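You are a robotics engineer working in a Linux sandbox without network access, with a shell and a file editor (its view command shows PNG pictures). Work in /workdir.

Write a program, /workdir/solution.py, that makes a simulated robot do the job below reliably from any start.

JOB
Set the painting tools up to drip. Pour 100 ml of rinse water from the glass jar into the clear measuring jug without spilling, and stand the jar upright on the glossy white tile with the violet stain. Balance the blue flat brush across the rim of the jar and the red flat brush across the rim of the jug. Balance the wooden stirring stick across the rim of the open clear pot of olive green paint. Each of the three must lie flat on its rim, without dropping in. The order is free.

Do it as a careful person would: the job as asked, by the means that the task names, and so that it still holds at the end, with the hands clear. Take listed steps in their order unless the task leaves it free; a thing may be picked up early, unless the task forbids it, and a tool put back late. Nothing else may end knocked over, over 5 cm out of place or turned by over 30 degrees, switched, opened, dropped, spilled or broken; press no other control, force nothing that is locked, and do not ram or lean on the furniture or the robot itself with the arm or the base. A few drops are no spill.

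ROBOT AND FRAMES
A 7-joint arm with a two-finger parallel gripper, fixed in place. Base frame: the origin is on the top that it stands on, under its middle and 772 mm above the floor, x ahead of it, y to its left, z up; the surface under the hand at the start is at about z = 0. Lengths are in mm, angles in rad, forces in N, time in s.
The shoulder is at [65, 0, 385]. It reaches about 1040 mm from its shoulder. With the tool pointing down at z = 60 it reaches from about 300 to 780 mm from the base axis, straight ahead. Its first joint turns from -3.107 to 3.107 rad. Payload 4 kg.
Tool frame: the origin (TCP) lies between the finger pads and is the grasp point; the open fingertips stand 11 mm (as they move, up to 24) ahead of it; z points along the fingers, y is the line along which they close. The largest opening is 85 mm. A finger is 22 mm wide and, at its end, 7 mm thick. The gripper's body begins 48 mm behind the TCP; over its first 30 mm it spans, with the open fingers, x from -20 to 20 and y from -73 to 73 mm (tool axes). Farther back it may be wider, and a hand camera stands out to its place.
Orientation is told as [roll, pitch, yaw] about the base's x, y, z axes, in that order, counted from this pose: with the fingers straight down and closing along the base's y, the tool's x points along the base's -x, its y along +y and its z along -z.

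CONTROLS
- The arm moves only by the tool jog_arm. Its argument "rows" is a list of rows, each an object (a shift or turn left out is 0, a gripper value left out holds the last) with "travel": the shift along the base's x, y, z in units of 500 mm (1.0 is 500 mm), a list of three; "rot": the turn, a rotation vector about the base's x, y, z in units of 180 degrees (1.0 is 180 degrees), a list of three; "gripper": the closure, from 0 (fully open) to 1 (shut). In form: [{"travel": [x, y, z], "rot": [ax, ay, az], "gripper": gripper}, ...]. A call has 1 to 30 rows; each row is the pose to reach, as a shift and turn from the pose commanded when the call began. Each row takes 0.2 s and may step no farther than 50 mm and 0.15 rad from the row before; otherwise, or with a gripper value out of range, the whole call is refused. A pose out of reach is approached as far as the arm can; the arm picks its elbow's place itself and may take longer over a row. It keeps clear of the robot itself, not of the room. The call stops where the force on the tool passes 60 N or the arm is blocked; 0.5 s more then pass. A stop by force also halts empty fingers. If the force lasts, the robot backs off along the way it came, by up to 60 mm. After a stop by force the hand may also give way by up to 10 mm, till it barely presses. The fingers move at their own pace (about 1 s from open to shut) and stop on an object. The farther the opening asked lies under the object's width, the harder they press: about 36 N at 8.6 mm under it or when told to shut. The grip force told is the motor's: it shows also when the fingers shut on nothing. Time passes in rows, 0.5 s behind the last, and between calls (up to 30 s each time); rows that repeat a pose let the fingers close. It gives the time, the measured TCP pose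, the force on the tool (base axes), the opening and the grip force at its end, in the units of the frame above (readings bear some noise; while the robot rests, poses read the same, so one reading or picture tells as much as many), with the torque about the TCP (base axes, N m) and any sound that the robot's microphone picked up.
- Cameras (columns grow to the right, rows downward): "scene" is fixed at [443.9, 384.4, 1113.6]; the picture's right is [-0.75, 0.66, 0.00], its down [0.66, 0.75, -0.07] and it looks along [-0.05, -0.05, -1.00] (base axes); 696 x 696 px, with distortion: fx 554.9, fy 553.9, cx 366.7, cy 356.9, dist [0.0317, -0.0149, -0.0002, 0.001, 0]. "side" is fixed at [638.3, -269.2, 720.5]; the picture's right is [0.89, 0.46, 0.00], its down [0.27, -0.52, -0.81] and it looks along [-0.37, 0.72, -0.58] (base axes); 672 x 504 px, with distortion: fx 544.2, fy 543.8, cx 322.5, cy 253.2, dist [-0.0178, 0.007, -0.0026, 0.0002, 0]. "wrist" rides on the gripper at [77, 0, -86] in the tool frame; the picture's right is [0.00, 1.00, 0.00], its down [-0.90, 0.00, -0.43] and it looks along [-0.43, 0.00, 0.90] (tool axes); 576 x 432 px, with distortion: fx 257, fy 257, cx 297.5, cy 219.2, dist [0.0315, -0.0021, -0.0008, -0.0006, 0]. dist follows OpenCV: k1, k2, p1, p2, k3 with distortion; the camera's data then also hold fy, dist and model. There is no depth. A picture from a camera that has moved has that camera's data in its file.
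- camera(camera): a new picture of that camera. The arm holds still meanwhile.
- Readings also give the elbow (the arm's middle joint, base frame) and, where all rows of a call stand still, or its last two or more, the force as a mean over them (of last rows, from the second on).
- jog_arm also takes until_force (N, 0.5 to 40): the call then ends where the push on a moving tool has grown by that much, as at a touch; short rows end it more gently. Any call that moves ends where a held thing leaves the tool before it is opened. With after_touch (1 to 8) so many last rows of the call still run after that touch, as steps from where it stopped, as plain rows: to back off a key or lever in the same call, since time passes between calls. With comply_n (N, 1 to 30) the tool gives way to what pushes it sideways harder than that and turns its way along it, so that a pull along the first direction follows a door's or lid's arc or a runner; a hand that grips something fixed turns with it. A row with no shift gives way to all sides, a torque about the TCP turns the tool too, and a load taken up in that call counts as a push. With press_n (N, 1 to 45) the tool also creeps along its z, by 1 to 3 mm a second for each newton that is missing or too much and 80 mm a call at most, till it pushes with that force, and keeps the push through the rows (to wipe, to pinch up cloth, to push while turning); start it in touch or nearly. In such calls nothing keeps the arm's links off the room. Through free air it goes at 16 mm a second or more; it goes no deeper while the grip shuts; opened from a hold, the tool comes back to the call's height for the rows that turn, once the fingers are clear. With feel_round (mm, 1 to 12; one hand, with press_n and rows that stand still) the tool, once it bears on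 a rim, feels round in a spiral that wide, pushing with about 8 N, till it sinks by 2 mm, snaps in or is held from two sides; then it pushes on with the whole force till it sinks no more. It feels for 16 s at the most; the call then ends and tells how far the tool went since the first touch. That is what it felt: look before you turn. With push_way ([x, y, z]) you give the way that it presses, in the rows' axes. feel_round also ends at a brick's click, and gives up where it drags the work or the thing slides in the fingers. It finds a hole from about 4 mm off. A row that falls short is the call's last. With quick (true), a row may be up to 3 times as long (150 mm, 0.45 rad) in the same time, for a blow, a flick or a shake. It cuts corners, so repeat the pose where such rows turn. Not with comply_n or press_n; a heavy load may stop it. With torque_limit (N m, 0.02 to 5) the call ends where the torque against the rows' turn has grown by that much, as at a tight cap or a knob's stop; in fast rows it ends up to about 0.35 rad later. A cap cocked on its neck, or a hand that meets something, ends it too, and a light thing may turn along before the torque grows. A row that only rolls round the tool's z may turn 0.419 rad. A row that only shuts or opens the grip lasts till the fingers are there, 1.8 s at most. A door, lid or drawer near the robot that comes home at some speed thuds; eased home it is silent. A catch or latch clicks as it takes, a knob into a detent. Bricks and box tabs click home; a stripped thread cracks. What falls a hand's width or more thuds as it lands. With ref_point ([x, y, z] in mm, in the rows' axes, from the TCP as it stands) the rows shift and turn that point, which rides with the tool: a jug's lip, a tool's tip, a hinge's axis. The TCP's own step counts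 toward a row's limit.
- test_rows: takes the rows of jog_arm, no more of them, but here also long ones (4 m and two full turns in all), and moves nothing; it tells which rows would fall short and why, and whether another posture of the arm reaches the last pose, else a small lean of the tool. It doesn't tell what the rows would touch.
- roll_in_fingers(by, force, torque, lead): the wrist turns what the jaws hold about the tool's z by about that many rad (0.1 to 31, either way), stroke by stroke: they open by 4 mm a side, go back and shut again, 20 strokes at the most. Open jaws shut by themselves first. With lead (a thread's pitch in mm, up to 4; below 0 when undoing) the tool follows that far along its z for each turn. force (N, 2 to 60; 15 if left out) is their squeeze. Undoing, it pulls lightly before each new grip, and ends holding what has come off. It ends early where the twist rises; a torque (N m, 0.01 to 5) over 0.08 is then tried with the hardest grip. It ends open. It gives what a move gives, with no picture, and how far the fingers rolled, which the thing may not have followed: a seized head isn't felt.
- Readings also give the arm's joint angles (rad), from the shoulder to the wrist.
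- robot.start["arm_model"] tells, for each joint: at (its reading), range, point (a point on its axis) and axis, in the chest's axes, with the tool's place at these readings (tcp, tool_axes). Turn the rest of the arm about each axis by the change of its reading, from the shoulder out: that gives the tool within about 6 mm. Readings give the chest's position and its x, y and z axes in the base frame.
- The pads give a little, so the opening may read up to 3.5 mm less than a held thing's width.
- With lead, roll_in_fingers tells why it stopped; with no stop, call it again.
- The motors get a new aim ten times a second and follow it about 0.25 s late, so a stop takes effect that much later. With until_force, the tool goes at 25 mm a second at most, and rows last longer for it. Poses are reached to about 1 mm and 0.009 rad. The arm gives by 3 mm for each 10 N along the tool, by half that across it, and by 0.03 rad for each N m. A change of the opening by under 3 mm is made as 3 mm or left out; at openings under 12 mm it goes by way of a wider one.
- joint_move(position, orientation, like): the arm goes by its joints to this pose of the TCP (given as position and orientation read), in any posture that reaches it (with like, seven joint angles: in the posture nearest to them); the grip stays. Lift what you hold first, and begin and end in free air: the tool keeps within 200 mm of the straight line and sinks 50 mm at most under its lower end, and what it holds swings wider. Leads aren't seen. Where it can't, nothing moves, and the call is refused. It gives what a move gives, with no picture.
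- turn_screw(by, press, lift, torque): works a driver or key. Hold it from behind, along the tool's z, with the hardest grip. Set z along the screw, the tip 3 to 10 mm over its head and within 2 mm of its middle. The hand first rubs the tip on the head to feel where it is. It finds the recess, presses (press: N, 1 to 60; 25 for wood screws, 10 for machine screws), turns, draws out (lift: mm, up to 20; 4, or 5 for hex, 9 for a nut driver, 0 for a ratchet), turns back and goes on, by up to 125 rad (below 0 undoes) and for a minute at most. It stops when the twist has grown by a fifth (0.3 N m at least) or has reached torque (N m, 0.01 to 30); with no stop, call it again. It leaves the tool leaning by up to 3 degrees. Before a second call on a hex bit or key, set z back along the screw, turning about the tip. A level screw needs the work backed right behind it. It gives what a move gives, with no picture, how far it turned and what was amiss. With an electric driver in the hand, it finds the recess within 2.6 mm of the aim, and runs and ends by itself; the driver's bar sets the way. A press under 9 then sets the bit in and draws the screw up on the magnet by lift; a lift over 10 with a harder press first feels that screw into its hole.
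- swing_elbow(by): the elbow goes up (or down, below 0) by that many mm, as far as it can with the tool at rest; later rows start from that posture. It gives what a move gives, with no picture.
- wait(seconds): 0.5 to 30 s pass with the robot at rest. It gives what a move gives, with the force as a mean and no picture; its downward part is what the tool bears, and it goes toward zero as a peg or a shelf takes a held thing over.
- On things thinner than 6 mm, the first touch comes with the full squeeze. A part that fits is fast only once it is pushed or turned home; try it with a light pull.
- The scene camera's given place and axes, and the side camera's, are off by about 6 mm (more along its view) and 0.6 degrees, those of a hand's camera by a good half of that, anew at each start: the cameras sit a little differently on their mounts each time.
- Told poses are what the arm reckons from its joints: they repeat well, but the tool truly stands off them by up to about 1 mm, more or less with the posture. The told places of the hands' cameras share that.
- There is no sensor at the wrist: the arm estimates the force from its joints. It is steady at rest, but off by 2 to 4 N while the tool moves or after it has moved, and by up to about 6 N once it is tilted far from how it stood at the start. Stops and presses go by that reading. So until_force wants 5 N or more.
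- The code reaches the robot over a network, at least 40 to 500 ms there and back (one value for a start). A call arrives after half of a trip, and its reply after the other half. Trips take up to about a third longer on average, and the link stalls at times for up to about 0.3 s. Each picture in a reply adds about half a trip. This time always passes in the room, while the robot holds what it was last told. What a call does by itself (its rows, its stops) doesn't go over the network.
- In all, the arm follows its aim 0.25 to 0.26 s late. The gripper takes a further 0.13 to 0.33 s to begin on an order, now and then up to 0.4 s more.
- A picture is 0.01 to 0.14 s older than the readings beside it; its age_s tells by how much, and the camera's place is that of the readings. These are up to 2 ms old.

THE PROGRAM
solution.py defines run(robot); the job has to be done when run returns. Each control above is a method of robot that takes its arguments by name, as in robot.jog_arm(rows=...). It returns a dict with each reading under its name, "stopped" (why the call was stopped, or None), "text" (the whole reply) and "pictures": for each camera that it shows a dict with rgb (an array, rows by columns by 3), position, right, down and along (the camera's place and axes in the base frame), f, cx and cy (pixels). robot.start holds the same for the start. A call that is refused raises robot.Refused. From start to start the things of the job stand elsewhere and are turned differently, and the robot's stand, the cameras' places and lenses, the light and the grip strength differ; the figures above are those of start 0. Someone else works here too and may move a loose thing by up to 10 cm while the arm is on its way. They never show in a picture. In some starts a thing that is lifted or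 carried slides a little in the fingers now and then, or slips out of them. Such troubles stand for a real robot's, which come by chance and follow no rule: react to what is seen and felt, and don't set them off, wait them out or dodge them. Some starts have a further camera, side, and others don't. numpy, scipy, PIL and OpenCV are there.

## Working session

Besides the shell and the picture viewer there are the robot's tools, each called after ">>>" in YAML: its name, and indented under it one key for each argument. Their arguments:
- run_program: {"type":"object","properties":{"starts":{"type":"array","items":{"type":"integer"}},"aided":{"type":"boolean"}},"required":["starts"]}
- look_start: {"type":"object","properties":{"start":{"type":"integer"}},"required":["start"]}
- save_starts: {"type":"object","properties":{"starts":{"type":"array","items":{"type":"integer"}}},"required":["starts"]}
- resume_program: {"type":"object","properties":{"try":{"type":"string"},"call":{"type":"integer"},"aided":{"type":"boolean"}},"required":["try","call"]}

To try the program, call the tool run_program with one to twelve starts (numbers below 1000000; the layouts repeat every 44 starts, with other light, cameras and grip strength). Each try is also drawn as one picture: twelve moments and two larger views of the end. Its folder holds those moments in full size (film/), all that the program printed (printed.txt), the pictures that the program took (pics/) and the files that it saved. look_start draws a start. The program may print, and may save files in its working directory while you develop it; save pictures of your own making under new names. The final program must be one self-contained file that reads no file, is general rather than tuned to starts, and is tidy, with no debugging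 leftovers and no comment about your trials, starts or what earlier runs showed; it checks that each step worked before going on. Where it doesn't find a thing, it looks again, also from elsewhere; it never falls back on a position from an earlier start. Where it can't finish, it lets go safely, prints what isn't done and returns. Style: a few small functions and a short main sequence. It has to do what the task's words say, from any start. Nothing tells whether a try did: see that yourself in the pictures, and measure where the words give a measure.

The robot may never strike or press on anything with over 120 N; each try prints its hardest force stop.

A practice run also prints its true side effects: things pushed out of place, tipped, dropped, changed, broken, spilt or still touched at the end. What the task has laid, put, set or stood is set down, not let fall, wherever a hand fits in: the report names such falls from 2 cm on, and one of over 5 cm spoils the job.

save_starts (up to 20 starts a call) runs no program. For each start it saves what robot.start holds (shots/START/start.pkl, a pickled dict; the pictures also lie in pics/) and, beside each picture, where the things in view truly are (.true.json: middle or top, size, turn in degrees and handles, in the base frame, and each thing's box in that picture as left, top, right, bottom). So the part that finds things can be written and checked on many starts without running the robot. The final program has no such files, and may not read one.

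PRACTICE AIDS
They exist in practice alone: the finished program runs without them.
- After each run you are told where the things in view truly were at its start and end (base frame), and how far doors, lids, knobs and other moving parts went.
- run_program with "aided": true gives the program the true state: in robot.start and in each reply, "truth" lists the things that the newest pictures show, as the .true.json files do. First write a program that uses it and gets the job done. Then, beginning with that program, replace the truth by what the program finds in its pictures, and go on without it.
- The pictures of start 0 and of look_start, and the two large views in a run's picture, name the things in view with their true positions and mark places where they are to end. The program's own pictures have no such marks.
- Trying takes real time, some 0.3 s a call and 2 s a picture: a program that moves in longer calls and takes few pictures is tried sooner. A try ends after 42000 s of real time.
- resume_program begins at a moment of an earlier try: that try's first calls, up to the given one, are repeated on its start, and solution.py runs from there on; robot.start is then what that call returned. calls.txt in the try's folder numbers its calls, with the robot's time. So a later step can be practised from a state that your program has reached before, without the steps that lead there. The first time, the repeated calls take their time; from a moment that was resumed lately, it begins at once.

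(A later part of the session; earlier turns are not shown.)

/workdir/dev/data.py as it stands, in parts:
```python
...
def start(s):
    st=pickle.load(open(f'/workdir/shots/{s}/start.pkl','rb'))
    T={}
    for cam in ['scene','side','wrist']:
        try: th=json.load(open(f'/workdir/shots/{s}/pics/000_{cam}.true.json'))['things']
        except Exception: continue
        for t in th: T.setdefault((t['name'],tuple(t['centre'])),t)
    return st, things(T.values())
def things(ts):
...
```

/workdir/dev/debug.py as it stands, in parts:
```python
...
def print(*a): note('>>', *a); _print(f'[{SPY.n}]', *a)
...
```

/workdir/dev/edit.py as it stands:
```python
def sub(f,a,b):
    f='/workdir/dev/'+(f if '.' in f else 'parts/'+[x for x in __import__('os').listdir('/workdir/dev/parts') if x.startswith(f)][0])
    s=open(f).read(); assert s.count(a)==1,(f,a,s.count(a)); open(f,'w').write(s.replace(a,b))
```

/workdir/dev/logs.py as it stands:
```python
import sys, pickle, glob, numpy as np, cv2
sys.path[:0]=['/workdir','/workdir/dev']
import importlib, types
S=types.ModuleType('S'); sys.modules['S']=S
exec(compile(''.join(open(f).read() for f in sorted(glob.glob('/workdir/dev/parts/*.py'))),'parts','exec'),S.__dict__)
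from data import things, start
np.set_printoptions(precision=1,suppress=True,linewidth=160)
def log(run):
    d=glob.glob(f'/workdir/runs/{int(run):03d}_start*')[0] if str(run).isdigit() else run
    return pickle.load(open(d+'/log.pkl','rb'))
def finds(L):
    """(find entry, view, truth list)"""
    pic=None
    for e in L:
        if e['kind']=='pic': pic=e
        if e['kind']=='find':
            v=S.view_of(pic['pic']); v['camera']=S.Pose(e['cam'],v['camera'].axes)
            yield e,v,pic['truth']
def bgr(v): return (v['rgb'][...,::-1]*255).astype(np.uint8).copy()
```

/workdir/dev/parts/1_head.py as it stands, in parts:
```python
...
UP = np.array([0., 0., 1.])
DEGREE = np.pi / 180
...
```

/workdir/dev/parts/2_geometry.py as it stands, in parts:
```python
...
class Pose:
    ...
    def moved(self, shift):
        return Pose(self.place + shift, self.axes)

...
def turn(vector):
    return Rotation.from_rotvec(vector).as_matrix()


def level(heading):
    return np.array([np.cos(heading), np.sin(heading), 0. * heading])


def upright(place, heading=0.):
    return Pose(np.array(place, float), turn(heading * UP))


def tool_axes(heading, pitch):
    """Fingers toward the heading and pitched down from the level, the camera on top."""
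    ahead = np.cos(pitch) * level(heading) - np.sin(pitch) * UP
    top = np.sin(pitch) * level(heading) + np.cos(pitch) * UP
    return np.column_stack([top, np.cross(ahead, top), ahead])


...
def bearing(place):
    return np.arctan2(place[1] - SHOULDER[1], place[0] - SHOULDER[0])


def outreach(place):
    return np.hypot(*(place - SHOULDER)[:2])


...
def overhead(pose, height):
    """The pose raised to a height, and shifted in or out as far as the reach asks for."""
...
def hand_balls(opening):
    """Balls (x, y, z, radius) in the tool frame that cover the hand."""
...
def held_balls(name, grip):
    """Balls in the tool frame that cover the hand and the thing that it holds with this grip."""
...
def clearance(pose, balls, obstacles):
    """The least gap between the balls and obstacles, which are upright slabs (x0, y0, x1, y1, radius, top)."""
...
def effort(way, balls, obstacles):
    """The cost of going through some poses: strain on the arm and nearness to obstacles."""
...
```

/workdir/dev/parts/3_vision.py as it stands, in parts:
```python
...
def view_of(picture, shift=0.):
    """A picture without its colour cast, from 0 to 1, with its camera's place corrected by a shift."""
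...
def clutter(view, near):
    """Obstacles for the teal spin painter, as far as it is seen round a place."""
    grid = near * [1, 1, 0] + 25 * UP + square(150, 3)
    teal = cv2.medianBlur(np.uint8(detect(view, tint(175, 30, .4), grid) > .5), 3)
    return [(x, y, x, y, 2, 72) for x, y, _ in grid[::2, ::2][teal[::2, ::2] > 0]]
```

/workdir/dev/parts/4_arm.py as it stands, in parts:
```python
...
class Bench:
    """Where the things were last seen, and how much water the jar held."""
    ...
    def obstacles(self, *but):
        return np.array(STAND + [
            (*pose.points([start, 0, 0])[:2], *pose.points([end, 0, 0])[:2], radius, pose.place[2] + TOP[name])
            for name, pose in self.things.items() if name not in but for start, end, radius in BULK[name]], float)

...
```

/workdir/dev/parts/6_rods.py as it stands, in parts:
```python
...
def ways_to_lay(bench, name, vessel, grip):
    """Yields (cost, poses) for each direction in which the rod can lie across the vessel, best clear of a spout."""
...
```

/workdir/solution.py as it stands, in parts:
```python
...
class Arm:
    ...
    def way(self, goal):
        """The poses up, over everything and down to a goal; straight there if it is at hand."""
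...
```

```bash
cd /workdir; cat dev/parts/4_arm.py dev/parts/5_jar.py
```

```text
# ---------------------------------------------------------------- the robot and what it knows

CAMERA = np.array([77., 0., -86.])
FINGERS_DOWN = np.array([-1, 1, -1])


class Arm:
    """The robot, the pose last commanded, and what it holds: a name, and the tool's pose in that thing's frame."""

    def __init__(self, robot):
        self.robot, self.reading = robot, robot.start
        self.pose = self.measured()
        self.held = self.grip = self.taken_at = self.elbow_low_at = None
        self.camera_shift = np.zeros(3)

    def measured(self):
        axes = Rotation.from_euler('xyz', self.reading['orientation']).as_matrix() * FINGERS_DOWN
        return Pose(np.array(self.reading['position'], float), axes)

    def load(self):
        """The pose of the held thing."""
        return self.measured() @ self.grip.inverse()

    def rows(self, poses):
        return [{'travel': ((pose.place - self.pose.place) / 500).tolist(),
                 'rot': (rotation(self.pose, pose) / np.pi).tolist()} for pose in poses]

    def follow(self, poses, **feel):
        """Goes through the poses; tells whether a touch that was asked for ended the move."""
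        for first in range(0, len(poses), 30):
            part = poses[first:first + 30]
            self.reading = self.robot.jog_arm(rows=self.rows(part), **feel)
            stopped = self.reading['stopped']
            if stopped or 'out of reach' in self.reading['text']:
                self.pose = self.measured()
                if feel and 'as was asked' in str(stopped):
                    return True
                raise Trouble(stopped or 'a pose is out of reach')
            self.pose = part[-1]
        return False

    def go(self, pose, step=40., **feel):
        return pose is not self.pose and self.follow(line(self.pose, pose, step), **feel)

    def route(self, goal):
        """The poses up, over everything and down to a goal; straight there if it is at hand."""
        step = 12 if self.elbow_low_at and self.held else 40
        if apart(self.pose, goal) < 25 and angle(self.pose, goal) < .3:
            return line(self.pose, goal, step)
        start, end = overhead(self.pose, CARRY_HEIGHT), overhead(goal, CARRY_HEIGHT)
        up = line(self.pose, start, step) if start is not self.pose else []
        down = line(end, goal, step) if end is not goal else []
        return up + arc(start, end, step) + down

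    def can_take(self, way):
        """Whether the arm can get to the start of a way, and all along it, from its posture."""
        poses = self.route(way[0]) + way[1:]
        some = poses[::-int(np.ceil(len(poses) / 30))][::-1]
        return 'fall short' not in self.robot.test_rows(rows=self.rows(some))['text']

    def swing(self, pose, like):
        """Goes by the joints, into the posture that is best for another pose; tells whether there was such a way."""
        orientation = Rotation.from_matrix(pose.axes * FINGERS_DOWN).as_euler('xyz')
        try:
            self.reading = self.robot.joint_move(position=pose.place.tolist(), orientation=orientation.tolist(),
                                                 like=posture(like)[1].tolist())
        except self.robot.Refused:
            return False
        self.pose = self.measured() if self.reading['stopped'] else pose
        if self.reading['stopped']:
            raise Trouble(self.reading['stopped'])
        return True

    def swing_over(self, goal):
        """Swings to a pose over the goal, if need be by way of an easy one."""
        self.rise()
        above, toward = overhead(goal, TRAVEL_HEIGHT), bearing(self.pose.place + goal.place)
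        easy = Pose(SHOULDER + 500 * level(toward), tool_axes(toward, 80 * DEGREE))
        if not self.swing(above, goal) and self.swing(easy, easy):
            self.swing(above, goal)

    def start_on(self, ways):
        """Goes to the start of the first way that it can take, and gives that way. The jar is never swung."""
        for way in ways[:40]:
            alike = abs(posture(way[0])[1] - self.reading['joint angles']).max() < .8
            if self.held != 'jar' and not (alike and self.can_take(way)):
                self.swing_over(way[0])
            if self.can_take(way):
                self.follow(self.route(way[0]))
                return way
        raise Trouble('the arm finds no free way')

    def travel(self, *goals):
        """Goes to the first of the goals that it can get to."""
        if self.elbow_low_at:
            self.follow(self.route(self.elbow_low_at))
            self.reading, self.elbow_low_at = self.robot.swing_elbow(by=400), None
        self.start_on([[goal] for goal in goals])

    def hold_upright(self, target):
        """Carries the jar, upright, to a roomy place on the line to a target."""
        place = SHOULDER + np.clip(outreach(target) - 120, 620, 780) * level(bearing(target))
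        jar = upright([*place[:2], CARRY_HEIGHT - JAR_GRIP.place[2]], bearing(target))
        self.travel(jar @ self.grip)

    def spare_shoulder(self, target):
        """Lowers the elbow, until the next travel, if the jar is to go far out."""
        if self.held == 'jar' and outreach(target) > 860:
            self.hold_upright(target)
            self.reading, self.elbow_low_at = self.robot.swing_elbow(by=470 - self.reading['elbow'][2]), self.pose

    def rise(self):
        self.go(overhead(self.pose, CARRY_HEIGHT if self.held == 'jar' else TRAVEL_HEIGHT))

    def lower(self, goal, expected):
        """Goes gently down to a pose, or to a touch on the last `expected` mm; tells whether it touched."""
        for force in (6, 10):
            early = goal.moved(expected * UP)
            if not self.go(early, step=5, until_force=force) or self.pose.place[2] < early.place[2] + 2:
                return self.go(goal, step=1, until_force=6)
        raise Trouble('something is in the way')

    def open(self, opening):
        self.reading = self.robot.jog_arm(rows=[{'gripper': 1 - opening / 85}])

    def close(self, name, grip):
        self.open(0)
        if not self.holds(name):
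            raise Trouble(f'the fingers have missed the {name}')
        self.held, self.grip, self.taken_at = name, grip, self.pose

    def wait(self, seconds):
        self.reading = self.robot.wait(seconds=seconds)

    def holds(self, name):
        low, high = (73, 83) if name == 'jar' else (8, 27)
        return low < self.reading['finger_gap'] < high

    def look(self, settle=.5):
        self.wait(settle)
        if self.held and not self.holds(self.held):
            raise Trouble(f'the {self.held} has slipped out of the fingers')
        view = view_of(self.robot.camera(camera='wrist')['pictures']['wrist'], self.pose.axes @ self.camera_shift)
        if self.held == 'jar':
            view['hidden'] = silhouette(view, self.load().points(ring(42) + TOP['jar'] * UP))
        return view


class Bench:
    """Where the things were last seen, and how much water the jar held."""

    def __init__(self, robot):
        self.arm = Arm(robot)
        self.things, self.clutter, self.wide_views, self.detours = {}, {}, [], cycle((0, 140, -140))
        self.view = self.middle = self.water_before = None
        self.water = volume(0)

    def obstacles(self, *but):
        return np.array(STAND + [
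            (*pose.points([start, 0, 0])[:2], *pose.points([end, 0, 0])[:2], radius, pose.place[2] + TOP[name])
            for name, pose in self.things.items() if name not in but for start, end, radius in BULK[name]], float)

    def is_tile(self, pose):
        """A white square is the tile if it lies where that was, or if any picture shows the stain on it."""
        return ('tile' in self.things and apart(pose, self.things['tile']) < 130
                or any(find('stain', view, pose, 40)[0] > 1 for view in [self.view, *self.wide_views]))

    def sight(self, name, near, reach=130):
        """Looks for a thing from here and notes its pose. Where it was last seen, a faint match will do."""
        self.view = self.arm.look()
        score, pose = find(name, self.view, near, reach)
        needed = 1 if near is not self.things.get(name) else .8 if apart(pose, near) > 7 else .4
        if score < needed or name == 'tile' and not self.is_tile(pose):
            return False
        self.things[name], self.clutter[name] = pose, clutter(self.view, pose.place) if name in SEAT else []
        return True

    def in_place(self, name):
        """Whether a thing that is partly hidden by the hand is still where it was seen."""
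        self.view = self.arm.look()
        score, pose = find(name, self.view, self.things[name], 110)
        return score > .3 and apart(pose, self.things[name]) < 7

    def viewpoints(self, target, height=230, like=None):
        """Poses from which the camera sees a point past what is held, the easiest and steepest first."""
        held = self.arm.held
        gaze = (-.02, 0, 1) if held == 'jar' else (-.25, .42, 1) if held else (-.25, 0, 1)
        pitches = JAR_PITCH + np.linspace(0, safe_tilt(self.water), 4) if held == 'jar' else np.arange(40, 80, 12) * DEGREE
        options = []
        for heading, pitch in product(bearing(target) + np.arange(-120, 121, 30) * DEGREE, pitches):
            axes = tool_axes(heading, pitch)
            ray, offset = axes @ gaze / np.linalg.norm(gaze), axes @ CAMERA
            lowest = max(height, CARRY_HEIGHT) if held == 'jar' else height
            pose = Pose(target - offset + ray * (lowest + offset[2] - target[2]) / ray[2], axes)
            cost = effort([pose], hand_balls(85), np.array(STAND)) + 4 * (1 + ray[2])
            options.append((cost + (angle(pose, like) if like else 0) + overload(pose) * (held == 'jar'), pose))
        return ranked(options)

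    def inspect(self, name, near, reach=130, looks=3, like=None):
        """Looks for a thing round a pose, from one side after another."""
        poses, eyes = self.viewpoints(near.place + TOP[name] * UP, like=like), []
        for _ in range(looks):
            self.arm.travel(*poses)
            if self.sight(name, near, reach):
                return True
            eyes.append(self.view['camera'].place)
            poses.sort(key=lambda pose: -min(110, *np.linalg.norm(eyes - pose.points(CAMERA), axis=1)))
        return False

    def overview(self):
        """Takes wide pictures of the bench, by the scene camera and from two high poses that differ each time."""
        views = [view_of(self.arm.robot.camera(camera='scene')['pictures']['scene'])]
        camera, aside = views[0]['camera'], next(self.detours)
        middle = camera.place - camera.axes[:, 2] * camera.place[2] / camera.axes[2, 2]
        self.middle = upright(middle, bearing(middle))
        for ahead in (-170, 170):
            self.arm.travel(*self.viewpoints(self.middle.points([ahead, aside, 0]), 430))
            views.append(self.arm.look())
        self.wide_views = views

    def search(self, name):
        """Looks closely at the likeliest places in the wide pictures until it finds the thing."""
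        matches = [match for view in self.wide_views for match in islice(sightings(name, view, self.middle, 650, 2), 4)]
        places = ranked((-score, pose) for score, pose in matches if self.viewpoints(pose.place + TOP[name] * UP))
        for _ in range(4):
            if places and self.inspect(name, places[0], 60, looks=2):
                return
            places = [pose for pose in places if apart(pose, places[0]) > 60]
        raise Trouble(f'the {name} is not found')

    def refind(self, name, like=None):
        if not self.inspect(name, self.things[name], like=like):
            self.overview()
            self.search(name)

    def free_ways(self, name, ways):
        """Ranks the ways to a thing. ways() yields (cost, poses); the first pose is gone to from above."""
        arm = self.arm
        balls = held_balls(arm.held, arm.grip) if arm.held else hand_balls(85 if name == 'jar' else ROD_OPENING)
        obstacles = np.vstack([self.obstacles(name, arm.held), *self.clutter[name]])
        return ranked((effort([overhead(way[0], CARRY_HEIGHT)] + way, balls, obstacles)
                       + cost + .2 * angle(arm.pose, way[0]), way) for cost, way in ways())

    def enter(self, name, ways):
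        """Looks at a thing from above, and goes to the start of the best way to it; gives that way."""
        arm, planned = self.arm, self.free_ways(name, ways)
        self.refind(name, like=planned[0][0] if planned else None)
        arm.spare_shoulder(self.things[name].place)
        return arm.start_on(self.free_ways(name, ways))

    def approach(self, name, ways):
        """Goes along a way to its second pose, sees that the thing has not moved, and gives the rest of the way."""
        for again in range(5):
            before, way = self.things[name], self.enter(name, ways)
            self.arm.follow(line(way[0], way[1], 20, .07))
            if self.in_place(name) or again and apart(before, self.things[name]) < 5:
                return way[2:]
            self.arm.follow(line(way[1], way[0], 20, .07))
        raise Trouble(f'the {name} does not stay in its place')

    def put_down(self, goal):
        """Sets the held thing down with the tool at this pose: the jar by touch, a rod just over its support."""
        arm, name = self.arm, self.arm.held
        if not arm.lower(goal.moved((-14 if name == 'jar' else 1) * UP), 22 if name == 'jar' else 12) and name == 'jar':
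            raise Trouble('the jar has not touched down')
        if not arm.holds(name):
            raise Trouble(f'the {name} has slipped out of the fingers')
        rest = goal @ arm.grip.inverse()
        arm.open(85 if name == 'jar' else arm.reading['finger_gap'] + 14)
        self.things[name], arm.held = upright(rest.place, rest.heading), None
        arm.go(arm.pose.moved(60 * UP).back(30), step=15)
        arm.open(85)


# ---------------------------------------------------------------- the jar

JAR_GRIP = Pose(np.array([-4., 0., 72.]), tool_axes(0., JAR_PITCH))
HEADINGS = np.arange(-120, 121, 15) * DEGREE
LIP_LEAD = 22
STILL_HEAD, POUR_HEADS = 2.9, (3.2, 4.1, 4.6)  # how far the water stands over the lip


def tilt_for(water, head):
    """The tilt at which the jar keeps this much water, with its surface so many mm over the lip."""
    across = np.linspace(-1, 1, 201)

    def kept(tilt):
        depth = (JAR_MOUTH - JAR_BORE * across) * np.tan(tilt) - head / np.cos(tilt)
        return volume(np.average(np.clip(depth, 0, JAR_DEPTH), weights=np.sqrt(1 - across ** 2)))

    return brentq(lambda tilt: kept(tilt) - np.clip(water, 35, 330), 0, 89 * DEGREE)


def volume(depth):
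    """The water in the jar when its surface is this far under the rim."""
    return np.pi * JAR_BORE ** 2 * (JAR_DEPTH - depth) / 1000


def safe_tilt(water):
    return np.clip(tilt_for(water, STILL_HEAD) - 22 * DEGREE, 0, 30 * DEGREE)


def calibrate(bench):
    """Finds how the wrist camera sits on its mount, by looking at the jar's rim from three sides."""
    arm, jar, equations, rims = bench.arm, bench.things['jar'], [], []
    for heading in bearing(jar.place) + np.array([-90, 0, 90]) * DEGREE:
        arm.travel(*bench.viewpoints(jar.place + TOP['jar'] * UP, like=Pose(jar.place, tool_axes(heading, 76 * DEGREE))))
        if not bench.sight('jar', jar):
            bench.refind('jar')
            raise Trouble('the jar has moved')
        rims.append(jar_rim(bench.view, bench.things['jar']) - TOP['jar'] * UP)
        equations.append(np.hstack([np.eye(3, 2), -arm.pose.axes]))
    solution = np.linalg.lstsq(np.vstack(equations), np.hstack(rims), rcond=None)[0]
    if abs((equations @ solution - rims)[:, :2]).max() > 2.5:
        raise Trouble('the views of the jar do not agree')
    arm.camera_shift = arm.camera_shift + solution[2:]


def gauge(bench, target):
    """Measures the water in the held jar, and how the jar sits in the fingers."""
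    arm = bench.arm
    for _ in range(4):
        arm.hold_upright(target)
        view, jar = arm.look(settle=1.5), arm.load()
        rim = jar_rim(view, jar)
        axis = rim - water_surface(view, rim)
        lean = np.cross(jar.axes[:, 2], axis / np.linalg.norm(axis))
        slid = np.linalg.norm(lean) > 1.5 * DEGREE
        axes = turn(lean * slid) @ jar.axes
        arm.grip = Pose(rim - TOP['jar'] * axes[:, 2], axes).inverse() @ arm.measured()
        bench.water = volume(np.linalg.norm(axis))
        if not slid:
            return
    raise Trouble('the jar does not sit still in the fingers')


def has_slid(bench):
    jar = bench.arm.load()
    return np.linalg.norm(jar_rim(bench.view, jar) - jar.points(TOP['jar'] * UP)) > 3


def take_jar(bench):
    arm = bench.arm

    def ways():
        jar = bench.things['jar']
        for heading in bearing(jar.place) + HEADINGS:
            grasp = upright(jar.place, heading) @ JAR_GRIP
            yield 0, [grasp.moved(100 * UP - 30 * level(heading)), grasp.moved(54 * UP - 15 * level(heading)), grasp]

    arm.open(85)
    grasp, = bench.approach('jar', ways)
    jar, camera = bench.things['jar'], bench.view['camera'].place
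    ray = jar_rim(bench.view, jar) - camera
    shift = camera + ray * (jar.place[2] + TOP['jar'] - camera[2]) / ray[2] - TOP['jar'] * UP - jar.place
    arm.go(arm.pose.moved(shift))
    if arm.go(grasp.moved(shift), step=5, until_force=9):
        raise Trouble('the fingers have met the jar')
    arm.close('jar', JAR_GRIP)
    arm.go(arm.pose.moved(40 * UP), step=10)


def tilted(arm, jug, heading, side, tilt, gap):
    """The tool's pose with the jar tilted over the jug, everything held a gap higher than its rim."""
    toward = level(heading + side)
    axes = turn(tilt * np.cross(UP, toward)) @ turn(heading * UP)
    lip = axes @ (JAR_MOUTH * level(side) + TOP['jar'] * UP)
    jar = Pose(jug.place + LIP_LEAD * toward - lip, axes)
    balls = hand_balls(80)
    lowest = min(jar.points(ring(40))[:, 2].min(), ((jar @ arm.grip).points(balls[:, :3])[:, 2] - balls[:, 3]).min())
    return (jar @ arm.grip).moved((TOP['jug'] + gap - lowest) * UP)


def pour_once(bench, amount):
    """Tilts the jar just so far, and so long, that the amount runs into the jug."""
    arm = bench.arm
    start = tilt_for(bench.water, STILL_HEAD) - 10 * DEGREE
    end = tilt_for(bench.water - amount, np.interp(amount, (0, 30, 100), POUR_HEADS))
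    tilts = [*np.arange(end, start, -2.5 * DEGREE)[::-1], *[end] * 9, *end - np.arange(1, 6) * 7 * DEGREE]

    def ways():
        jug = bench.things['jug']
        for heading, side in product(bearing(jug.place) + HEADINGS, np.arange(-90, 91, 15) * DEGREE):
            if posture(tilted(arm, jug, heading, side, end, 12))[0] < np.inf:
                way = [tilted(arm, jug, heading, side, tilt, 12) for tilt in tilts]
                yield side ** 2 + max(map(overload, way)), [way[-1].moved(15 * UP)] + way

    way = bench.approach('jug', ways)
    if not has_slid(bench):
        arm.follow(way)


def pour(bench):
    if not bench.arm.held:
        take_jar(bench)
    for _ in range(5):
        gauge(bench, bench.things['jug'].place)
        bench.water_before = bench.water_before or bench.water
        missing = AMOUNT - (bench.water_before - bench.water)
        if missing < 5:
            print(f'poured {AMOUNT - missing:.0f} ml')
            return
        pour_once(bench, missing)
    raise Trouble('too little water has run out')


def jar_is_on_tile(bench):
    jar, tile = bench.things['jar'], bench.things['tile']
    if bench.arm.held or jar.place[2] < 4:
        return False
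    bench.refind('jar')
    if not bench.sight('tile', tile):
        bench.refind('tile')
    return abs(bench.things['tile'].inverse().points(bench.things['jar'].place)[:2]).max() < 42


def stand_jar(bench):
    arm = bench.arm

    def ways():
        tile = bench.things['tile']
        toward = bearing(tile.place)
        for heading, short in product(toward + HEADINGS, range(0, 29, 4)):
            goal = upright(tile.place + TOP['tile'] * UP - short * level(toward), heading) @ arm.grip
            yield (short / 15) ** 2 + overload(goal), [goal.moved(30 * UP).back(30), goal]

    if jar_is_on_tile(bench):
        return
    if not arm.held:
        take_jar(bench)
        gauge(bench, bench.things['tile'].place)
    bench.put_down(bench.enter('tile', ways)[-1])
    if not jar_is_on_tile(bench):
        raise Trouble('the jar does not stand on the tile')
```

```bash
cd /workdir; cat dev/parts/6_rods.py dev/parts/7_main.py; cat dev/build.sh; cat dev/debug.py
```

```text
# ---------------------------------------------------------------- the brushes and the stick

def rod_grips(name):
    """Yields (cost, the tool's pose in the rod's frame), with the fingertips on the surface under it."""
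    places, leans = ((0, 15, -15, 30, -30), (0,)) if name == 'stick' else ((15, 0, -15), (0, 10, -10, 20, -20))
    for pitch, heading, lean, along in product((90, 75, 60, 50, 42, 35), (0, np.pi), leans, places):
        axes = turn(lean * DEGREE * level(0.)) @ tool_axes(heading, pitch * DEGREE)
        fingertip = axes @ [-11 * (pitch < 90), 0, 23.5]
        cost = ((90 - pitch) / (30 if name == 'stick' else 50)) ** 2 + (lean / 8) ** 2 + ((along - places[0]) / 25) ** 2
        yield cost, Pose(along * level(0.) - fingertip, axes)


def ways_to_lay(bench, name, vessel, grip):
    """Yields (cost, poses) for each direction in which the rod can lie across the vessel, best clear of a spout."""
    stand = bench.things[vessel]
    for heading in np.arange(0, 360, 15) * DEGREE:
        goal = upright(stand.place + TOP[vessel] * UP - SEAT[name] * level(heading), heading) @ grip
        on_spout = vessel == 'jug' and abs(np.sin(heading - stand.heading)) < .55
        yield 1. * on_spout, [goal.moved(60 * UP), goal.moved(25 * UP), goal]


def take_rod(bench, name, vessel):
    arm = bench.arm

    def laying(grip):
        balls, obstacles = held_balls(name, grip), bench.obstacles(name, vessel)
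        return min(cost + effort(way[::2], balls, obstacles) for cost, way in ways_to_lay(bench, name, vessel, grip))

    grips = [(cost + laying(grip), grip) for cost, grip in rod_grips(name)]

    def ways():
        for cost, grip in grips:
            grasp = bench.things[name] @ grip
            yield cost, [overhead(grasp, grasp.place[2] + 95), grasp.moved(30 * UP), grasp]

    arm.open(ROD_OPENING)
    grasp, = bench.approach(name, ways)
    if not arm.lower(grasp.moved(-14 * UP), 20):
        raise Trouble('the fingers have not met the bench')
    arm.go(arm.pose.moved(-7 * abs(arm.pose.axes[2, 1]) * UP))  # the lower of two leaning fingers rises as it closes
    arm.close(name, bench.things[name].inverse() @ arm.pose)
    arm.go(arm.pose.moved(70 * UP), step=15)


def lies_across(bench, name, vessel):
    rod = bench.things[name]
    if bench.arm.held or rod.place[2] < TOP[vessel] - 10:
        return False
    if bench.inspect(name, rod, reach=40) and bench.sight(vessel, bench.things[vessel]):
        offset = bench.things[name].inverse().points(bench.things[vessel].place)
        if np.hypot(offset[0] - SEAT[name], offset[1]) < 25:
            return True
    bench.overview()
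    bench.search(name)
    return False


def balance(bench, name, vessel):
    arm = bench.arm
    if lies_across(bench, name, vessel):
        return
    if not arm.held:
        take_rod(bench, name, vessel)
    bench.put_down(bench.approach(vessel, lambda: ways_to_lay(bench, name, vessel, arm.grip))[-1])
    if not lies_across(bench, name, vessel):
        raise Trouble(f'the {name} does not lie across the {vessel}')


# ---------------------------------------------------------------- the job

def survey(bench):
    bench.arm.open(85)
    bench.overview()
    bench.search('jar')
    calibrate(bench)
    for name in ('jug', 'pot', 'stick', 'red', 'blue', 'tile'):
        bench.search(name)


def recover(bench):
    """Notes whether the held thing is lost, and brings the hand up."""
    arm = bench.arm
    arm.wait(.5)
    if arm.held and not arm.holds(arm.held):
        arm.held = None
    if arm.held == 'jar':
        return arm.hold_upright(arm.pose.place)
    if not arm.held:
        arm.open(max(arm.reading['finger_gap'], ROD_OPENING) if arm.reading['finger_gap'] < 60 else 85)
    arm.rise()


def put_back(bench):
    if bench.arm.held:
        bench.arm.travel(bench.arm.taken_at.moved(30 * UP))
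        bench.put_down(bench.arm.taken_at)


def attempt(bench, step, *names):
    """Tries a step up to three times; tells whether it has worked."""
    failures = Trouble, bench.arm.robot.Refused
    for _ in range(3):
        try:
            step(bench, *names)
            return True
        except failures as trouble:
            print(f'{step.__name__}: {trouble}')
            with suppress(*failures):
                recover(bench)
    return False


def run(robot):
    bench = Bench(robot)
    if not attempt(bench, survey):
        print('not done: nothing of the job, since the things are not all found')
        return
    undone = [] if attempt(bench, pour) else ['100 ml in the jug']
    steps = {'the jar on the tile': (stand_jar,),
             'the blue brush across the jar': (balance, 'blue', 'jar'),
             'the stick across the pot': (balance, 'stick', 'pot'),
             'the red brush across the jug': (balance, 'red', 'jug')}
    # The second pass finds each step done, unless a later one has disturbed it.
    for goal, step in [*steps.items()] * 2:
        if goal not in undone and not attempt(bench, *step):
            undone.append(goal)
            attempt(bench, put_back)
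    attempt(bench, recover)
    print('not done: ' + ', '.join(undone) if undone else 'done')
#!/bin/sh
# build.sh [extra files...]: the parts, then the development files named
cd /workdir; cat dev/parts/*.py "$@" > solution.py; python -m pyflakes solution.py 2>/dev/null; python -c "import solution" && wc -l solution.py


# ======== development only
import sys, pickle, time, traceback
np.set_printoptions(precision=1, suppress=True)
LOG = []
TRACE = []
_print = print
def note(*a): TRACE.append(' '.join(str(x) for x in a)); open('trace.txt', 'a').write(TRACE[-1] + '\n')
def print(*a): note('>>', *a); _print(f'[{SPY.n}]', *a)
class Spy:
    def __init__(s, robot): s._r = robot; s.start = robot.start; s.Refused = robot.Refused; s.n = 0; s.t = 0
    def __getattr__(s, k):
        f = getattr(s._r, k)
        def call(**kw):
            s.n += 1
            try: r = f(**kw)
            except s.Refused as e: note('   REFUSED', k, e); raise
            s.t = r.get('time', s.t)
            if k == 'camera': LOG.append(dict(kind='pic', n=s.n, cam=kw['camera'], pic=r['pictures'][kw['camera']], truth=r.get('truth')))
            elif k == 'test_rows':
                if 'fall short' in r['text']: note('   short:', r['text'][:200])
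            else:
                LOG.append(dict(kind=k, n=s.n, kw=kw, r={a: b for a, b in r.items() if a not in ('pictures',)}))
                if r['stopped'] or 'out of reach' in r['text']: note(f'   [{s.n}] {k} stopped', str(r['stopped'])[:45], r['position'], r['contact_force'])
            return r
        return call
def spy(owner, name, show):
    f = getattr(owner, name) if isinstance(owner, type) else globals()[name]
    def g(*a, **k):
        r = f(*a, **k); note(f'[{SPY.n} {SPY.t:.0f}s]', name, show(r, *a, **k)); return r
    g.__name__ = name
    setattr(owner, name, g) if isinstance(owner, type) else globals().__setitem__(name, g)
def pp(p): return None if p is None else f'{p.place} h{np.degrees(p.heading):.0f}'
def tp(p): return f'{p.place} az{np.degrees(np.arctan2(*(p.axes[:, 2] + .01 * p.axes[:, 0])[1::-1])):.0f} pitch{np.degrees(np.arcsin(-p.axes[2, 2].clip(-1, 1))):.0f} roll{np.degrees(np.arcsin(p.axes[2, 1])):.0f}'
def _find(r, name, view, near, reach):
    sc, p = r; who = sys._getframe(2).f_code.co_name
    if name != 'stain': LOG.append(dict(kind='find', name=name, near=(near.place, near.heading), reach=reach, who=who, cam=view['camera'].place, got=(p.place, p.heading), score=sc))
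    return f'{name} {sc:.2f} {who} {reach} {pp(p)} off {apart(p, near):.0f}'
spy(None, 'find', _find)
spy(None, 'calibrate', lambda r, b: b.arm.camera_shift)
spy(None, 'gauge', lambda r, b, t: f'water {b.water:.1f} grip {tp(b.arm.grip)} exact pitch {np.degrees(np.arcsin(-b.arm.grip.axes[2, 2])):.2f} roll {np.degrees(np.arcsin(b.arm.grip.axes[2, 1])):.2f}')
spy(None, 'has_slid', lambda r, b: r)
spy(Bench, 'enter', lambda r, b, name, ways: f'{name} -> {tp(r[-1])} q{np.array(b.arm.reading["joint angles"])}')
spy(Arm, 'close', lambda r, a, name, grip: f'{name} gap {a.reading["finger_gap"]} grip {tp(grip)} q{np.array(a.reading["joint angles"])}')
spy(Arm, 'lower', lambda r, a, goal, e: f'touch {r} at {a.pose.place[2] - goal.place[2]:.1f} over goal, F {a.reading["contact_force"]}')
_run = run
def run(robot):
    global SPY
    SPY = Spy(robot); t0 = time.time()
    LOG.append(dict(kind='start', truth=robot.start.get('truth')))
    try: (globals().get('trial') or _run)(SPY)
    except Exception: print(traceback.format_exc())
    finally:
        print(f'real {time.time() - t0:.0f} s, cpu {time.process_time():.0f} s'); pickle.dump(LOG, open('log.pkl', 'wb'))
def _tilted(r, bench, amount):
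    return f'amount {amount:.1f} water {bench.water:.1f} end {np.degrees(tilt_for(bench.water - amount, np.interp(amount, (0, 30, 100), POUR_HEADS))):.1f}'
spy(None, 'pour_once', _tilted)
```

```bash
cd /workdir; cat dev/t_plan3.py; cat dev/t_red3.py; cat dev/edit.py; cat dev/summ2.py
```

```text
import sys,time
from logs import *
from S import *
def tp(p): return f'p{np.degrees(np.arcsin(-p.axes[2, 2].clip(-1, 1))):2.0f}/{np.degrees(np.arcsin(p.axes[2, 1])):3.0f}'
class Done(Exception): pass
class R:
    def __init__(s,st): s.start=st
for s in map(int,sys.argv[1:]):
    st,T=start(s); b=Bench(R(st)); b.things={k:upright([*p,0],y) for k,(p,y) in T.items()}; v=view_of(st['pictures']['scene'])
    b.clutter={k:clutter(v,b.things[k].place) if k in SEAT else [] for k in T}
    b.things['jug'].place[:2]+=14*level(b.things['jug'].heading)[:2]
    arm=b.arm; arm.open=lambda o:None; out=[]
    nv=min(len(b.viewpoints(p.place+TOP[k]*UP)) for k,p in b.things.items())
    arm.held,b.water='jar',120; nj=[len(b.viewpoints(b.things[k].place+TOP[k]*UP)) for k in('jug','tile')]; arm.held=None
    t=b.things['tile']; b.things['jar']=t.moved(8*UP-(28*(outreach(t.place)>960))*level(bearing(t.place)))
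    def enter(name,ways): raise Done(b.free_ways(name,ways))
    b.enter=enter
    for name,vessel in (('blue','jar'),('stick','pot'),('red','jug')):
        t0=time.time()
        try: take_rod(b,name,vessel)
        except Done as d: W=d.args[0]
        if not W: out.append(f'{name} NONE'); continue
        g=W[0][-1]; arm.held,arm.grip=name,b.things[name].inverse()@g
        W2=b.free_ways(vessel,lambda: ways_to_lay(b,name,vessel,arm.grip)); n2=len(b.viewpoints(b.things[vessel].place+TOP[vessel]*UP))
        out.append(f'{name} {len(W):3d} {tp(g)} lay {len(W2):2d} v{n2:2d}' if W2 else f'{name} NOLAY')
        if W2: r=W2[0][-1]@arm.grip.inverse(); b.things[name]=upright(r.place,r.heading)
        arm.held=None
    print(f'{s:2d} views {nv:2d} {nj}',*out,sep=' | ',flush=True)
from logs import *
from S import *
class B(Bench):
    def __init__(s): pass
for s in (1,20,35):
    st,T=start(s); b=B(); b.things={k:upright([*p_,0],y) for k,(p_,y) in T.items()}
    L=log(f'/workdir/runs/015_start{s}')
    e,v,_=[x for x in finds(L) if x[0]['name']=='red' and x[0]['share']==1 and x[0]['reach']==130][0]
    b.things['red']=upright(*e['got']); C=clutter(v,b.things['red'].place)
    b.things['jug']=upright(*[x for x in finds(L) if x[0]['name']=='jug'][0][0]['got'])
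    b.things['jar']=b.things['tile'].moved(8*UP); b.things['blue']=b.things['tile'].moved(108*UP); b.things['stick']=b.things['pot'].moved(54*UP)
    O=np.vstack([b.obstacles('red'),C]); print('start',s,'jug r %.0f'%outreach(b.things['jug'].place))
    for pitch,heading,lean,along in product((60,55,50,46,42,35),(0,np.pi),(0,10,-10),(0,15,30)):
        axes=turn(lean*DEGREE*level(0.))@tool_axes(heading,pitch*DEGREE); grip=Pose(along*level(0.)-axes@[-11,0,23.5],axes)
        g=b.things['red']@grip; way=[overhead(g,g.place[2]+95),g.moved(30*UP),g]; way=[overhead(way[0],250)]+way
        c=effort(way,hand_balls(30),O)
        if c==np.inf: continue
        lay=[]
        for short in (0,10,20):
            j=b.things['jug']; b.things['jug']=j.moved(-short*level(bearing(j.place)))
            lay.append(min(c+effort([overhead(w[0],250)]+w,held_balls('red',grip),b.obstacles('red','jug')) for c,w in ways_to_lay(b,'red','jug',grip))); b.things['jug']=j
        if min(lay)<np.inf: print(' ',pitch,'dir',int(heading>0),'lean',lean,'along',along,'take %.1f'%c,'gap %.0f'%clearance(g,hand_balls(30),O),'lay',np.array(lay))
def sub(f,a,b):
    f='/workdir/dev/'+(f if '.' in f else 'parts/'+[x for x in __import__('os').listdir('/workdir/dev/parts') if x.startswith(f)][0])
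    s=open(f).read(); assert s.count(a)==1,(f,a,s.count(a)); open(f,'w').write(s.replace(a,b))
import sys,glob,re,collections
r=int(sys.argv[1]); D=collections.defaultdict(list)
for d in sorted(glob.glob(f'/workdir/runs/{r:03d}_start*')):
    s=d.split('start')[1]; ev=[]; w=[]; pours=0
    for l in open(d+'/trace.txt'):
        m=re.search(r'\[(\d+) \d+s\] find (\w+) ([\d.-]+) share ([\d.]+) (NONE)? *\[.*off (\d+)',l)
        if m and m[2]!='stain':
            if not m[5] and int(m[6])>12 and float(m[4])<1: ev.append(f'{m[1]}:{m[2]} {m[3]} off{m[6]}')
            elif m[5] : ev.append(f'{m[1]}:{m[2]} {m[3]} X')
        m=re.search(r'gauge water ([\d.]+)',l)
        if m: w.append(m[1])
        if 'has_slid True' in l: ev.append('SLID')
    print(s,'water',*w,'|',', '.join(ev)[:int(sys.argv[2]) if len(sys.argv)>2 else 260])
```

```bash
cd /workdir; dev/build.sh; cat dev/logs.py | head -30; cd dev; cp ../solution.py S.py 2>/dev/null; ls -la S.py; timeout 500 python t_plan3.py 1 20 35 22
```

```text
966 solution.py
import sys, pickle, glob, numpy as np, cv2
sys.path[:0]=['/workdir','/workdir/dev']
import importlib, types
S=types.ModuleType('S'); sys.modules['S']=S
exec(compile(''.join(open(f).read() for f in sorted(glob.glob('/workdir/dev/parts/*.py'))),'parts','exec'),S.__dict__)
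from data import things, start
np.set_printoptions(precision=1,suppress=True,linewidth=160)
def log(run):
    d=glob.glob(f'/workdir/runs/{int(run):03d}_start*')[0] if str(run).isdigit() else run
    return pickle.load(open(d+'/log.pkl','rb'))
def finds(L):
    """(find entry, view, truth list)"""
    pic=None
    for e in L:
        if e['kind']=='pic': pic=e
        if e['kind']=='find':
            v=S.view_of(pic['pic']); v['camera']=S.Pose(e['cam'],v['camera'].axes)
            yield e,v,pic['truth']
def bgr(v): return (v['rgb'][...,::-1]*255).astype(np.uint8).copy()
-rw-r--r-- 1 agent agent 43829 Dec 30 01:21 S.py
 1 views  7 [12, 12] | blue 117 p75/  0 lay 14 v10 | stick  55 p90/  0 lay 24 v22 | red  11 p49/-10 lay  3 v 7
20 views  6 [10, 16] | blue 105 p75/  0 lay 11 v20 | stick  36 p90/  0 lay 24 v27 | red  13 p41/-10 lay  3 v 4
35 views  6 [10, 19] | blue 111 p75/  0 lay 10 v20 | stick  45 p75/  0 lay 13 v21 | red   6 p46/-20 lay  2 v 4
22 views  6 [19, 10] | blue   2 p34/ 10 lay  1 v 5 | stick  37 p90/  0 lay 24 v22 | red  24 p72/-10 lay 24 v29
```

```bash
cd /workdir/dev; rm S.py; cat > t_red4.py <<'E'
import sys
from logs import *
from S import *
class R:
    def __init__(s,st): s.start=st
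for s in map(int,sys.argv[1:]):
    st,T=start(s); b=Bench(R(st)); b.things={k:upright([*p,0],y) for k,(p,y) in T.items()}; v=view_of(st['pictures']['scene'])
    b.things['jug'].place[:2]+=14*level(b.things['jug'].heading)[:2]
    C=clutter(v,b.things['red'].place)
    b.things['jar']=b.things['tile'].moved(8*UP); b.things['blue']=b.things['tile'].moved(108*UP); b.things['stick']=b.things['pot'].moved(54*UP)
    O=np.vstack([b.obstacles('red'),C]); print('start',s,'jug r %.0f'%outreach(b.things['jug'].place), 'red', b.things['red'].place)
    for pitch,heading,lean,along in product((60,55,50,46,42,38,35),(0,np.pi),(0,5,-5,10,-10,15,-15,20,-20),(-15,0,15,20)):
        axes=turn(lean*DEGREE*level(0.))@tool_axes(heading,pitch*DEGREE); grip=Pose(along*level(0.)-axes@[-11,0,23.5],axes)
        g=b.things['red']@grip; way=[overhead(g,g.place[2]+95),g.moved(30*UP),g]; way=[overhead(way[0],250)]+way
        c=effort(way,hand_balls(30),O)
        if c==np.inf: continue
        lay=[]
        for short in (0,10,20):
            j=b.things['jug']; b.things['jug']=j.moved(-short*level(bearing(j.place)))
            lay.append(min(c+effort([overhead(w[0],250)]+w,held_balls('red',grip),b.obstacles('red','jug')) for c,w in ways_to_lay(b,'red','jug',grip))); b.things['jug']=j
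        if min(lay)<np.inf and along>=0 and abs(lean)<20: print(' ',pitch,'dir',int(heading>0),'lean',lean,'along',along,'take %.1f'%c,'gap %.0f'%clearance(g,hand_balls(30),O),'lay',np.array(lay))
E
timeout 550 python t_red4.py 35
```

```text
start 35 jug r 949 red [  12. -417.    0.]
  55 dir 1 lean -15 along 20 take 2.2 gap 11 lay [inf inf  1.]
  50 dir 1 lean -5 along 15 take 18.8 gap -3 lay [inf inf 0.8]
  50 dir 1 lean -5 along 20 take 18.6 gap -3 lay [inf 0.9 0.6]
  50 dir 1 lean -10 along 15 take 4.3 gap 4 lay [inf 0.9 0.6]
  50 dir 1 lean -10 along 20 take 4.4 gap 4 lay [inf 0.7 0.4]
  50 dir 1 lean -15 along 0 take 2.4 gap 11 lay [inf inf 0.9]
  50 dir 1 lean -15 along 15 take 2.7 gap 10 lay [inf 0.7 0.4]
  50 dir 1 lean -15 along 20 take 2.8 gap 10 lay [0.9 0.6 0.2]
  46 dir 1 lean -10 along 0 take 5.4 gap 0 lay [inf 0.8 0.4]
  46 dir 1 lean -10 along 15 take 5.3 gap 0 lay [0.6 0.2 0. ]
  46 dir 1 lean -10 along 20 take 5.4 gap 0 lay [0.4 0.1 0. ]
  46 dir 1 lean -15 along 0 take 3.3 gap 8 lay [1.  0.6 0.2]
  46 dir 1 lean -15 along 15 take 3.2 gap 8 lay [0.4 0.1 0. ]
  46 dir 1 lean -15 along 20 take 3.3 gap 7 lay [0.3 0.  0. ]
  42 dir 1 lean -15 along 0 take 4.1 gap 4 lay [0.3 0.  0. ]
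  42 dir 1 lean -15 along 15 take 4.1 gap 4 lay [0. 0. 0.]
  42 dir 1 lean -15 along 20 take 4.2 gap 4 lay [0. 0. 0.]
  38 dir 1 lean -15 along 0 take 5.1 gap 1 lay [0. 0. 0.]
```

```bash
cd /workdir/dev; python - <<'E'
from edit import sub
sub('6',"((15, 0, -15), (0, 10, -10, 20, -20))","((15, 0, -15), (0, 10, -10, 15, -15))")
sub('6',"product((90, 75, 60, 50, 42, 35),","product((90, 75, 60, 50, 46, 42, 35),")
E
(timeout 560 python t_plan3.py $(seq 0 21) > /tmp/p3a.txt &  timeout 560 python t_plan3.py $(seq 22 43) > /tmp/p3b.txt; wait); cat /tmp/p3a.txt /tmp/p3b.txt
```

```text
 0 views 14 [19, 12] | blue  69 p60/  0 lay  6 v15 | stick  58 p90/  0 lay 24 v22 | red  29 p69/-15 lay 17 v22
 1 views  7 [12, 12] | blue 135 p75/  0 lay 14 v10 | stick  63 p90/  0 lay 24 v22 | red  13 p49/-10 lay  3 v 7
 2 views 18 [20, 15] | blue  68 p60/  0 lay  7 v15 | stick  54 p90/  0 lay 24 v24 | red  19 p69/-15 lay 24 v28
 3 views 18 [18, 16] | blue  91 p75/  0 lay 11 v20 | stick  37 p90/  0 lay 24 v23 | red  37 p72/-10 lay 24 v28
 4 views 19 [22, 16] | blue 108 p75/  0 lay  9 v19 | stick  51 p90/  0 lay 24 v25 | red  39 p72/-10 lay 18 v23
 5 views 16 [19, 15] | blue  82 p60/  0 lay  7 v15 | stick  42 p90/  0 lay 24 v24 | red  41 p72/-10 lay 17 v21
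 6 views  7 [16, 11] | blue  57 p46/  0 lay  4 v 9 | stick  63 p90/  0 lay 24 v24 | red  36 p75/-15 lay 11 v17
 7 views  9 [12, 12] | blue 123 p75/  0 lay 19 v15 | stick  70 p90/  0 lay 24 v24 | red  32 p59/-10 lay  5 v12
 8 views  9 [12, 12] | blue 123 p75/  0 lay 17 v15 | stick  56 p75/  0 lay  9 v21 | red  21 p59/-10 lay  5 v12
 9 views 18 [18, 15] | blue  87 p60/  0 lay  9 v17 | stick  41 p90/  0 lay 24 v23 | red  25 p72/-10 lay 24 v28
10 views  9 [16, 11] | blue  57 p50/  0 lay  3 v 9 | stick  50 p90/  0 lay 24 v22 | red  29 p69/-15 lay 11 v17
11 views 16 [20, 12] | blue  79 p60/  0 lay  6 v15 | stick  60 p90/  0 lay 24 v26 | red  37 p75/-15 lay 24 v27
12 views  7 [19, 11] | blue  41 p42/  0 lay  3 v 7 | stick  56 p90/  0 lay 24 v25 | red  45 p72/-10 lay 21 v24
13 views  6 [17, 11] | blue  39 p42/  0 lay  3 v 7 | stick  70 p90/  0 lay 24 v20 | red   6 p69/-15 lay 13 v17
14 views  7 [18, 11] | blue  36 p42/  0 lay  3 v 6 | stick  38 p75/  0 lay 24 v20 | red  33 p72/-10 lay 24 v28
15 views 17 [17, 15] | blue  84 p60/  0 lay  7 v15 | stick  41 p90/  0 lay 24 v25 | red  25 p69/-15 lay 14 v18
16 views 18 [21, 15] | blue  89 p60/  0 lay  8 v17 | stick  64 p90/  0 lay 24 v26 | red  30 p72/-10 lay 11 v19
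17 views 12 [17, 10] | blue  70 p60/  0 lay  5 v13 | stick  45 p90/  0 lay 24 v24 | red  25 p69/-15 lay 13 v18
18 views  9 [16, 10] | blue  71 p50/  0 lay  5 v11 | stick  44 p90/  0 lay 24 v22 | red  17 p69/-15 lay 11 v16
19 views  9 [20, 11] | blue  72 p60/  0 lay  4 v12 | stick  64 p90/  0 lay 24 v24 | red   6 p69/-15 lay 12 v19
20 views  6 [10, 16] | blue 125 p75/  0 lay 11 v20 | stick  41 p90/  0 lay 24 v27 | red  17 p48/-15 lay  1 v 4
21 views  9 [21, 11] | blue  54 p50/  0 lay  3 v 9 | stick  44 p90/  0 lay 24 v23 | red  25 p69/-15 lay 14 v21
22 views  6 [19, 10] | blue   2 p34/ 10 lay  1 v 5 | stick  40 p90/  0 lay 24 v22 | red  27 p72/-10 lay 24 v29
23 views  9 [16, 11] | blue  75 p60/  0 lay  5 v13 | stick  54 p90/  0 lay 24 v26 | red  32 p72/-10 lay 13 v17
24 views  7 [20, 11] | blue  25 p42/  0 lay  1 v 6 | stick  35 p90/  0 lay 24 v25 | red  29 p75/-15 lay 14 v19
25 views 16 [21, 15] | blue  83 p60/  0 lay  7 v15 | stick  58 p90/  0 lay 24 v23 | red  25 p72/-10 lay 19 v23
26 views 16 [17, 16] | blue  80 p60/  0 lay  7 v15 | stick  57 p90/  0 lay 24 v24 | red   9 p72/-10 lay  9 v18
27 views  6 [19, 11] | blue  24 p35/  0 lay  3 v 5 | stick  64 p90/  0 lay 24 v22 | red  27 p72/-10 lay 14 v20
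28 views  9 [18, 11] | blue  52 p50/  0 lay  3 v 9 | stick  57 p90/  0 lay 24 v23 | red  35 p72/-10 lay 17 v22
29 views  7 [21, 11] | blue  28 p42/  0 lay  2 v 5 | stick  49 p90/  0 lay 24 v26 | red  14 p75/-15 lay 15 v21
30 views 18 [18, 15] | blue  88 p75/  0 lay  7 v18 | stick  45 p90/  0 lay 24 v24 | red  42 p72/-10 lay 15 v20
31 views  6 [19, 9] | blue  30 p42/  0 lay  3 v 5 | stick  37 p90/  0 lay 24 v25 | red  42 p72/-10 lay 18 v21
32 views  7 [17, 11] | blue  48 p46/  0 lay  3 v 8 | stick  50 p90/  0 lay 24 v25 | red  42 p72/-10 lay 14 v19
33 views 12 [20, 10] | blue  63 p60/  0 lay  5 v14 | stick  59 p90/  0 lay 24 v24 | red  39 p72/-10 lay 24 v29
34 views  6 [19, 9] | blue  30 p42/  0 lay  3 v 6 | stick  54 p75/  0 lay 24 v23 | red  26 p72/-10 lay 17 v21
35 views  6 [10, 19] | blue 128 p75/  0 lay 10 v20 | stick  50 p75/  0 lay 13 v21 | red   8 p44/-15 lay  3 v 4
36 views  6 [20, 10] | blue  19 p35/  0 lay  3 v 5 | stick  41 p90/  0 lay 24 v23 | red  17 p69/-15 lay 18 v23
37 views  9 [21, 11] | blue  68 p50/  0 lay  5 v11 | stick  53 p90/  0 lay 24 v25 | red   3 p69/-15 lay 21 v26
38 views 18 [17, 15] | blue  89 p75/  0 lay  6 v17 | stick  64 p90/  0 lay 24 v24 | red  25 p72/-10 lay 15 v20
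39 views  6 [16, 11] | blue  26 p42/  0 lay  2 v 5 | stick  47 p90/  0 lay 24 v23 | red  45 p72/-10 lay 16 v19
40 views 18 [17, 15] | blue 100 p75/  0 lay  7 v18 | stick  58 p90/  0 lay 24 v26 | red  45 p72/-10 lay 24 v24
41 views 18 [20, 15] | blue  88 p60/  0 lay  8 v16 | stick  49 p90/  0 lay 24 v23 | red  33 p72/-10 lay 12 v19
42 views  9 [19, 11] | blue  58 p50/  0 lay  4 v10 | stick  41 p90/  0 lay 24 v22 | red   6 p69/-15 lay 22 v26
43 views 20 [23, 16] | blue  90 p75/  0 lay  9 v19 | stick  40 p90/  0 lay 24 v26 | red  35 p72/-10 lay 16 v22
```

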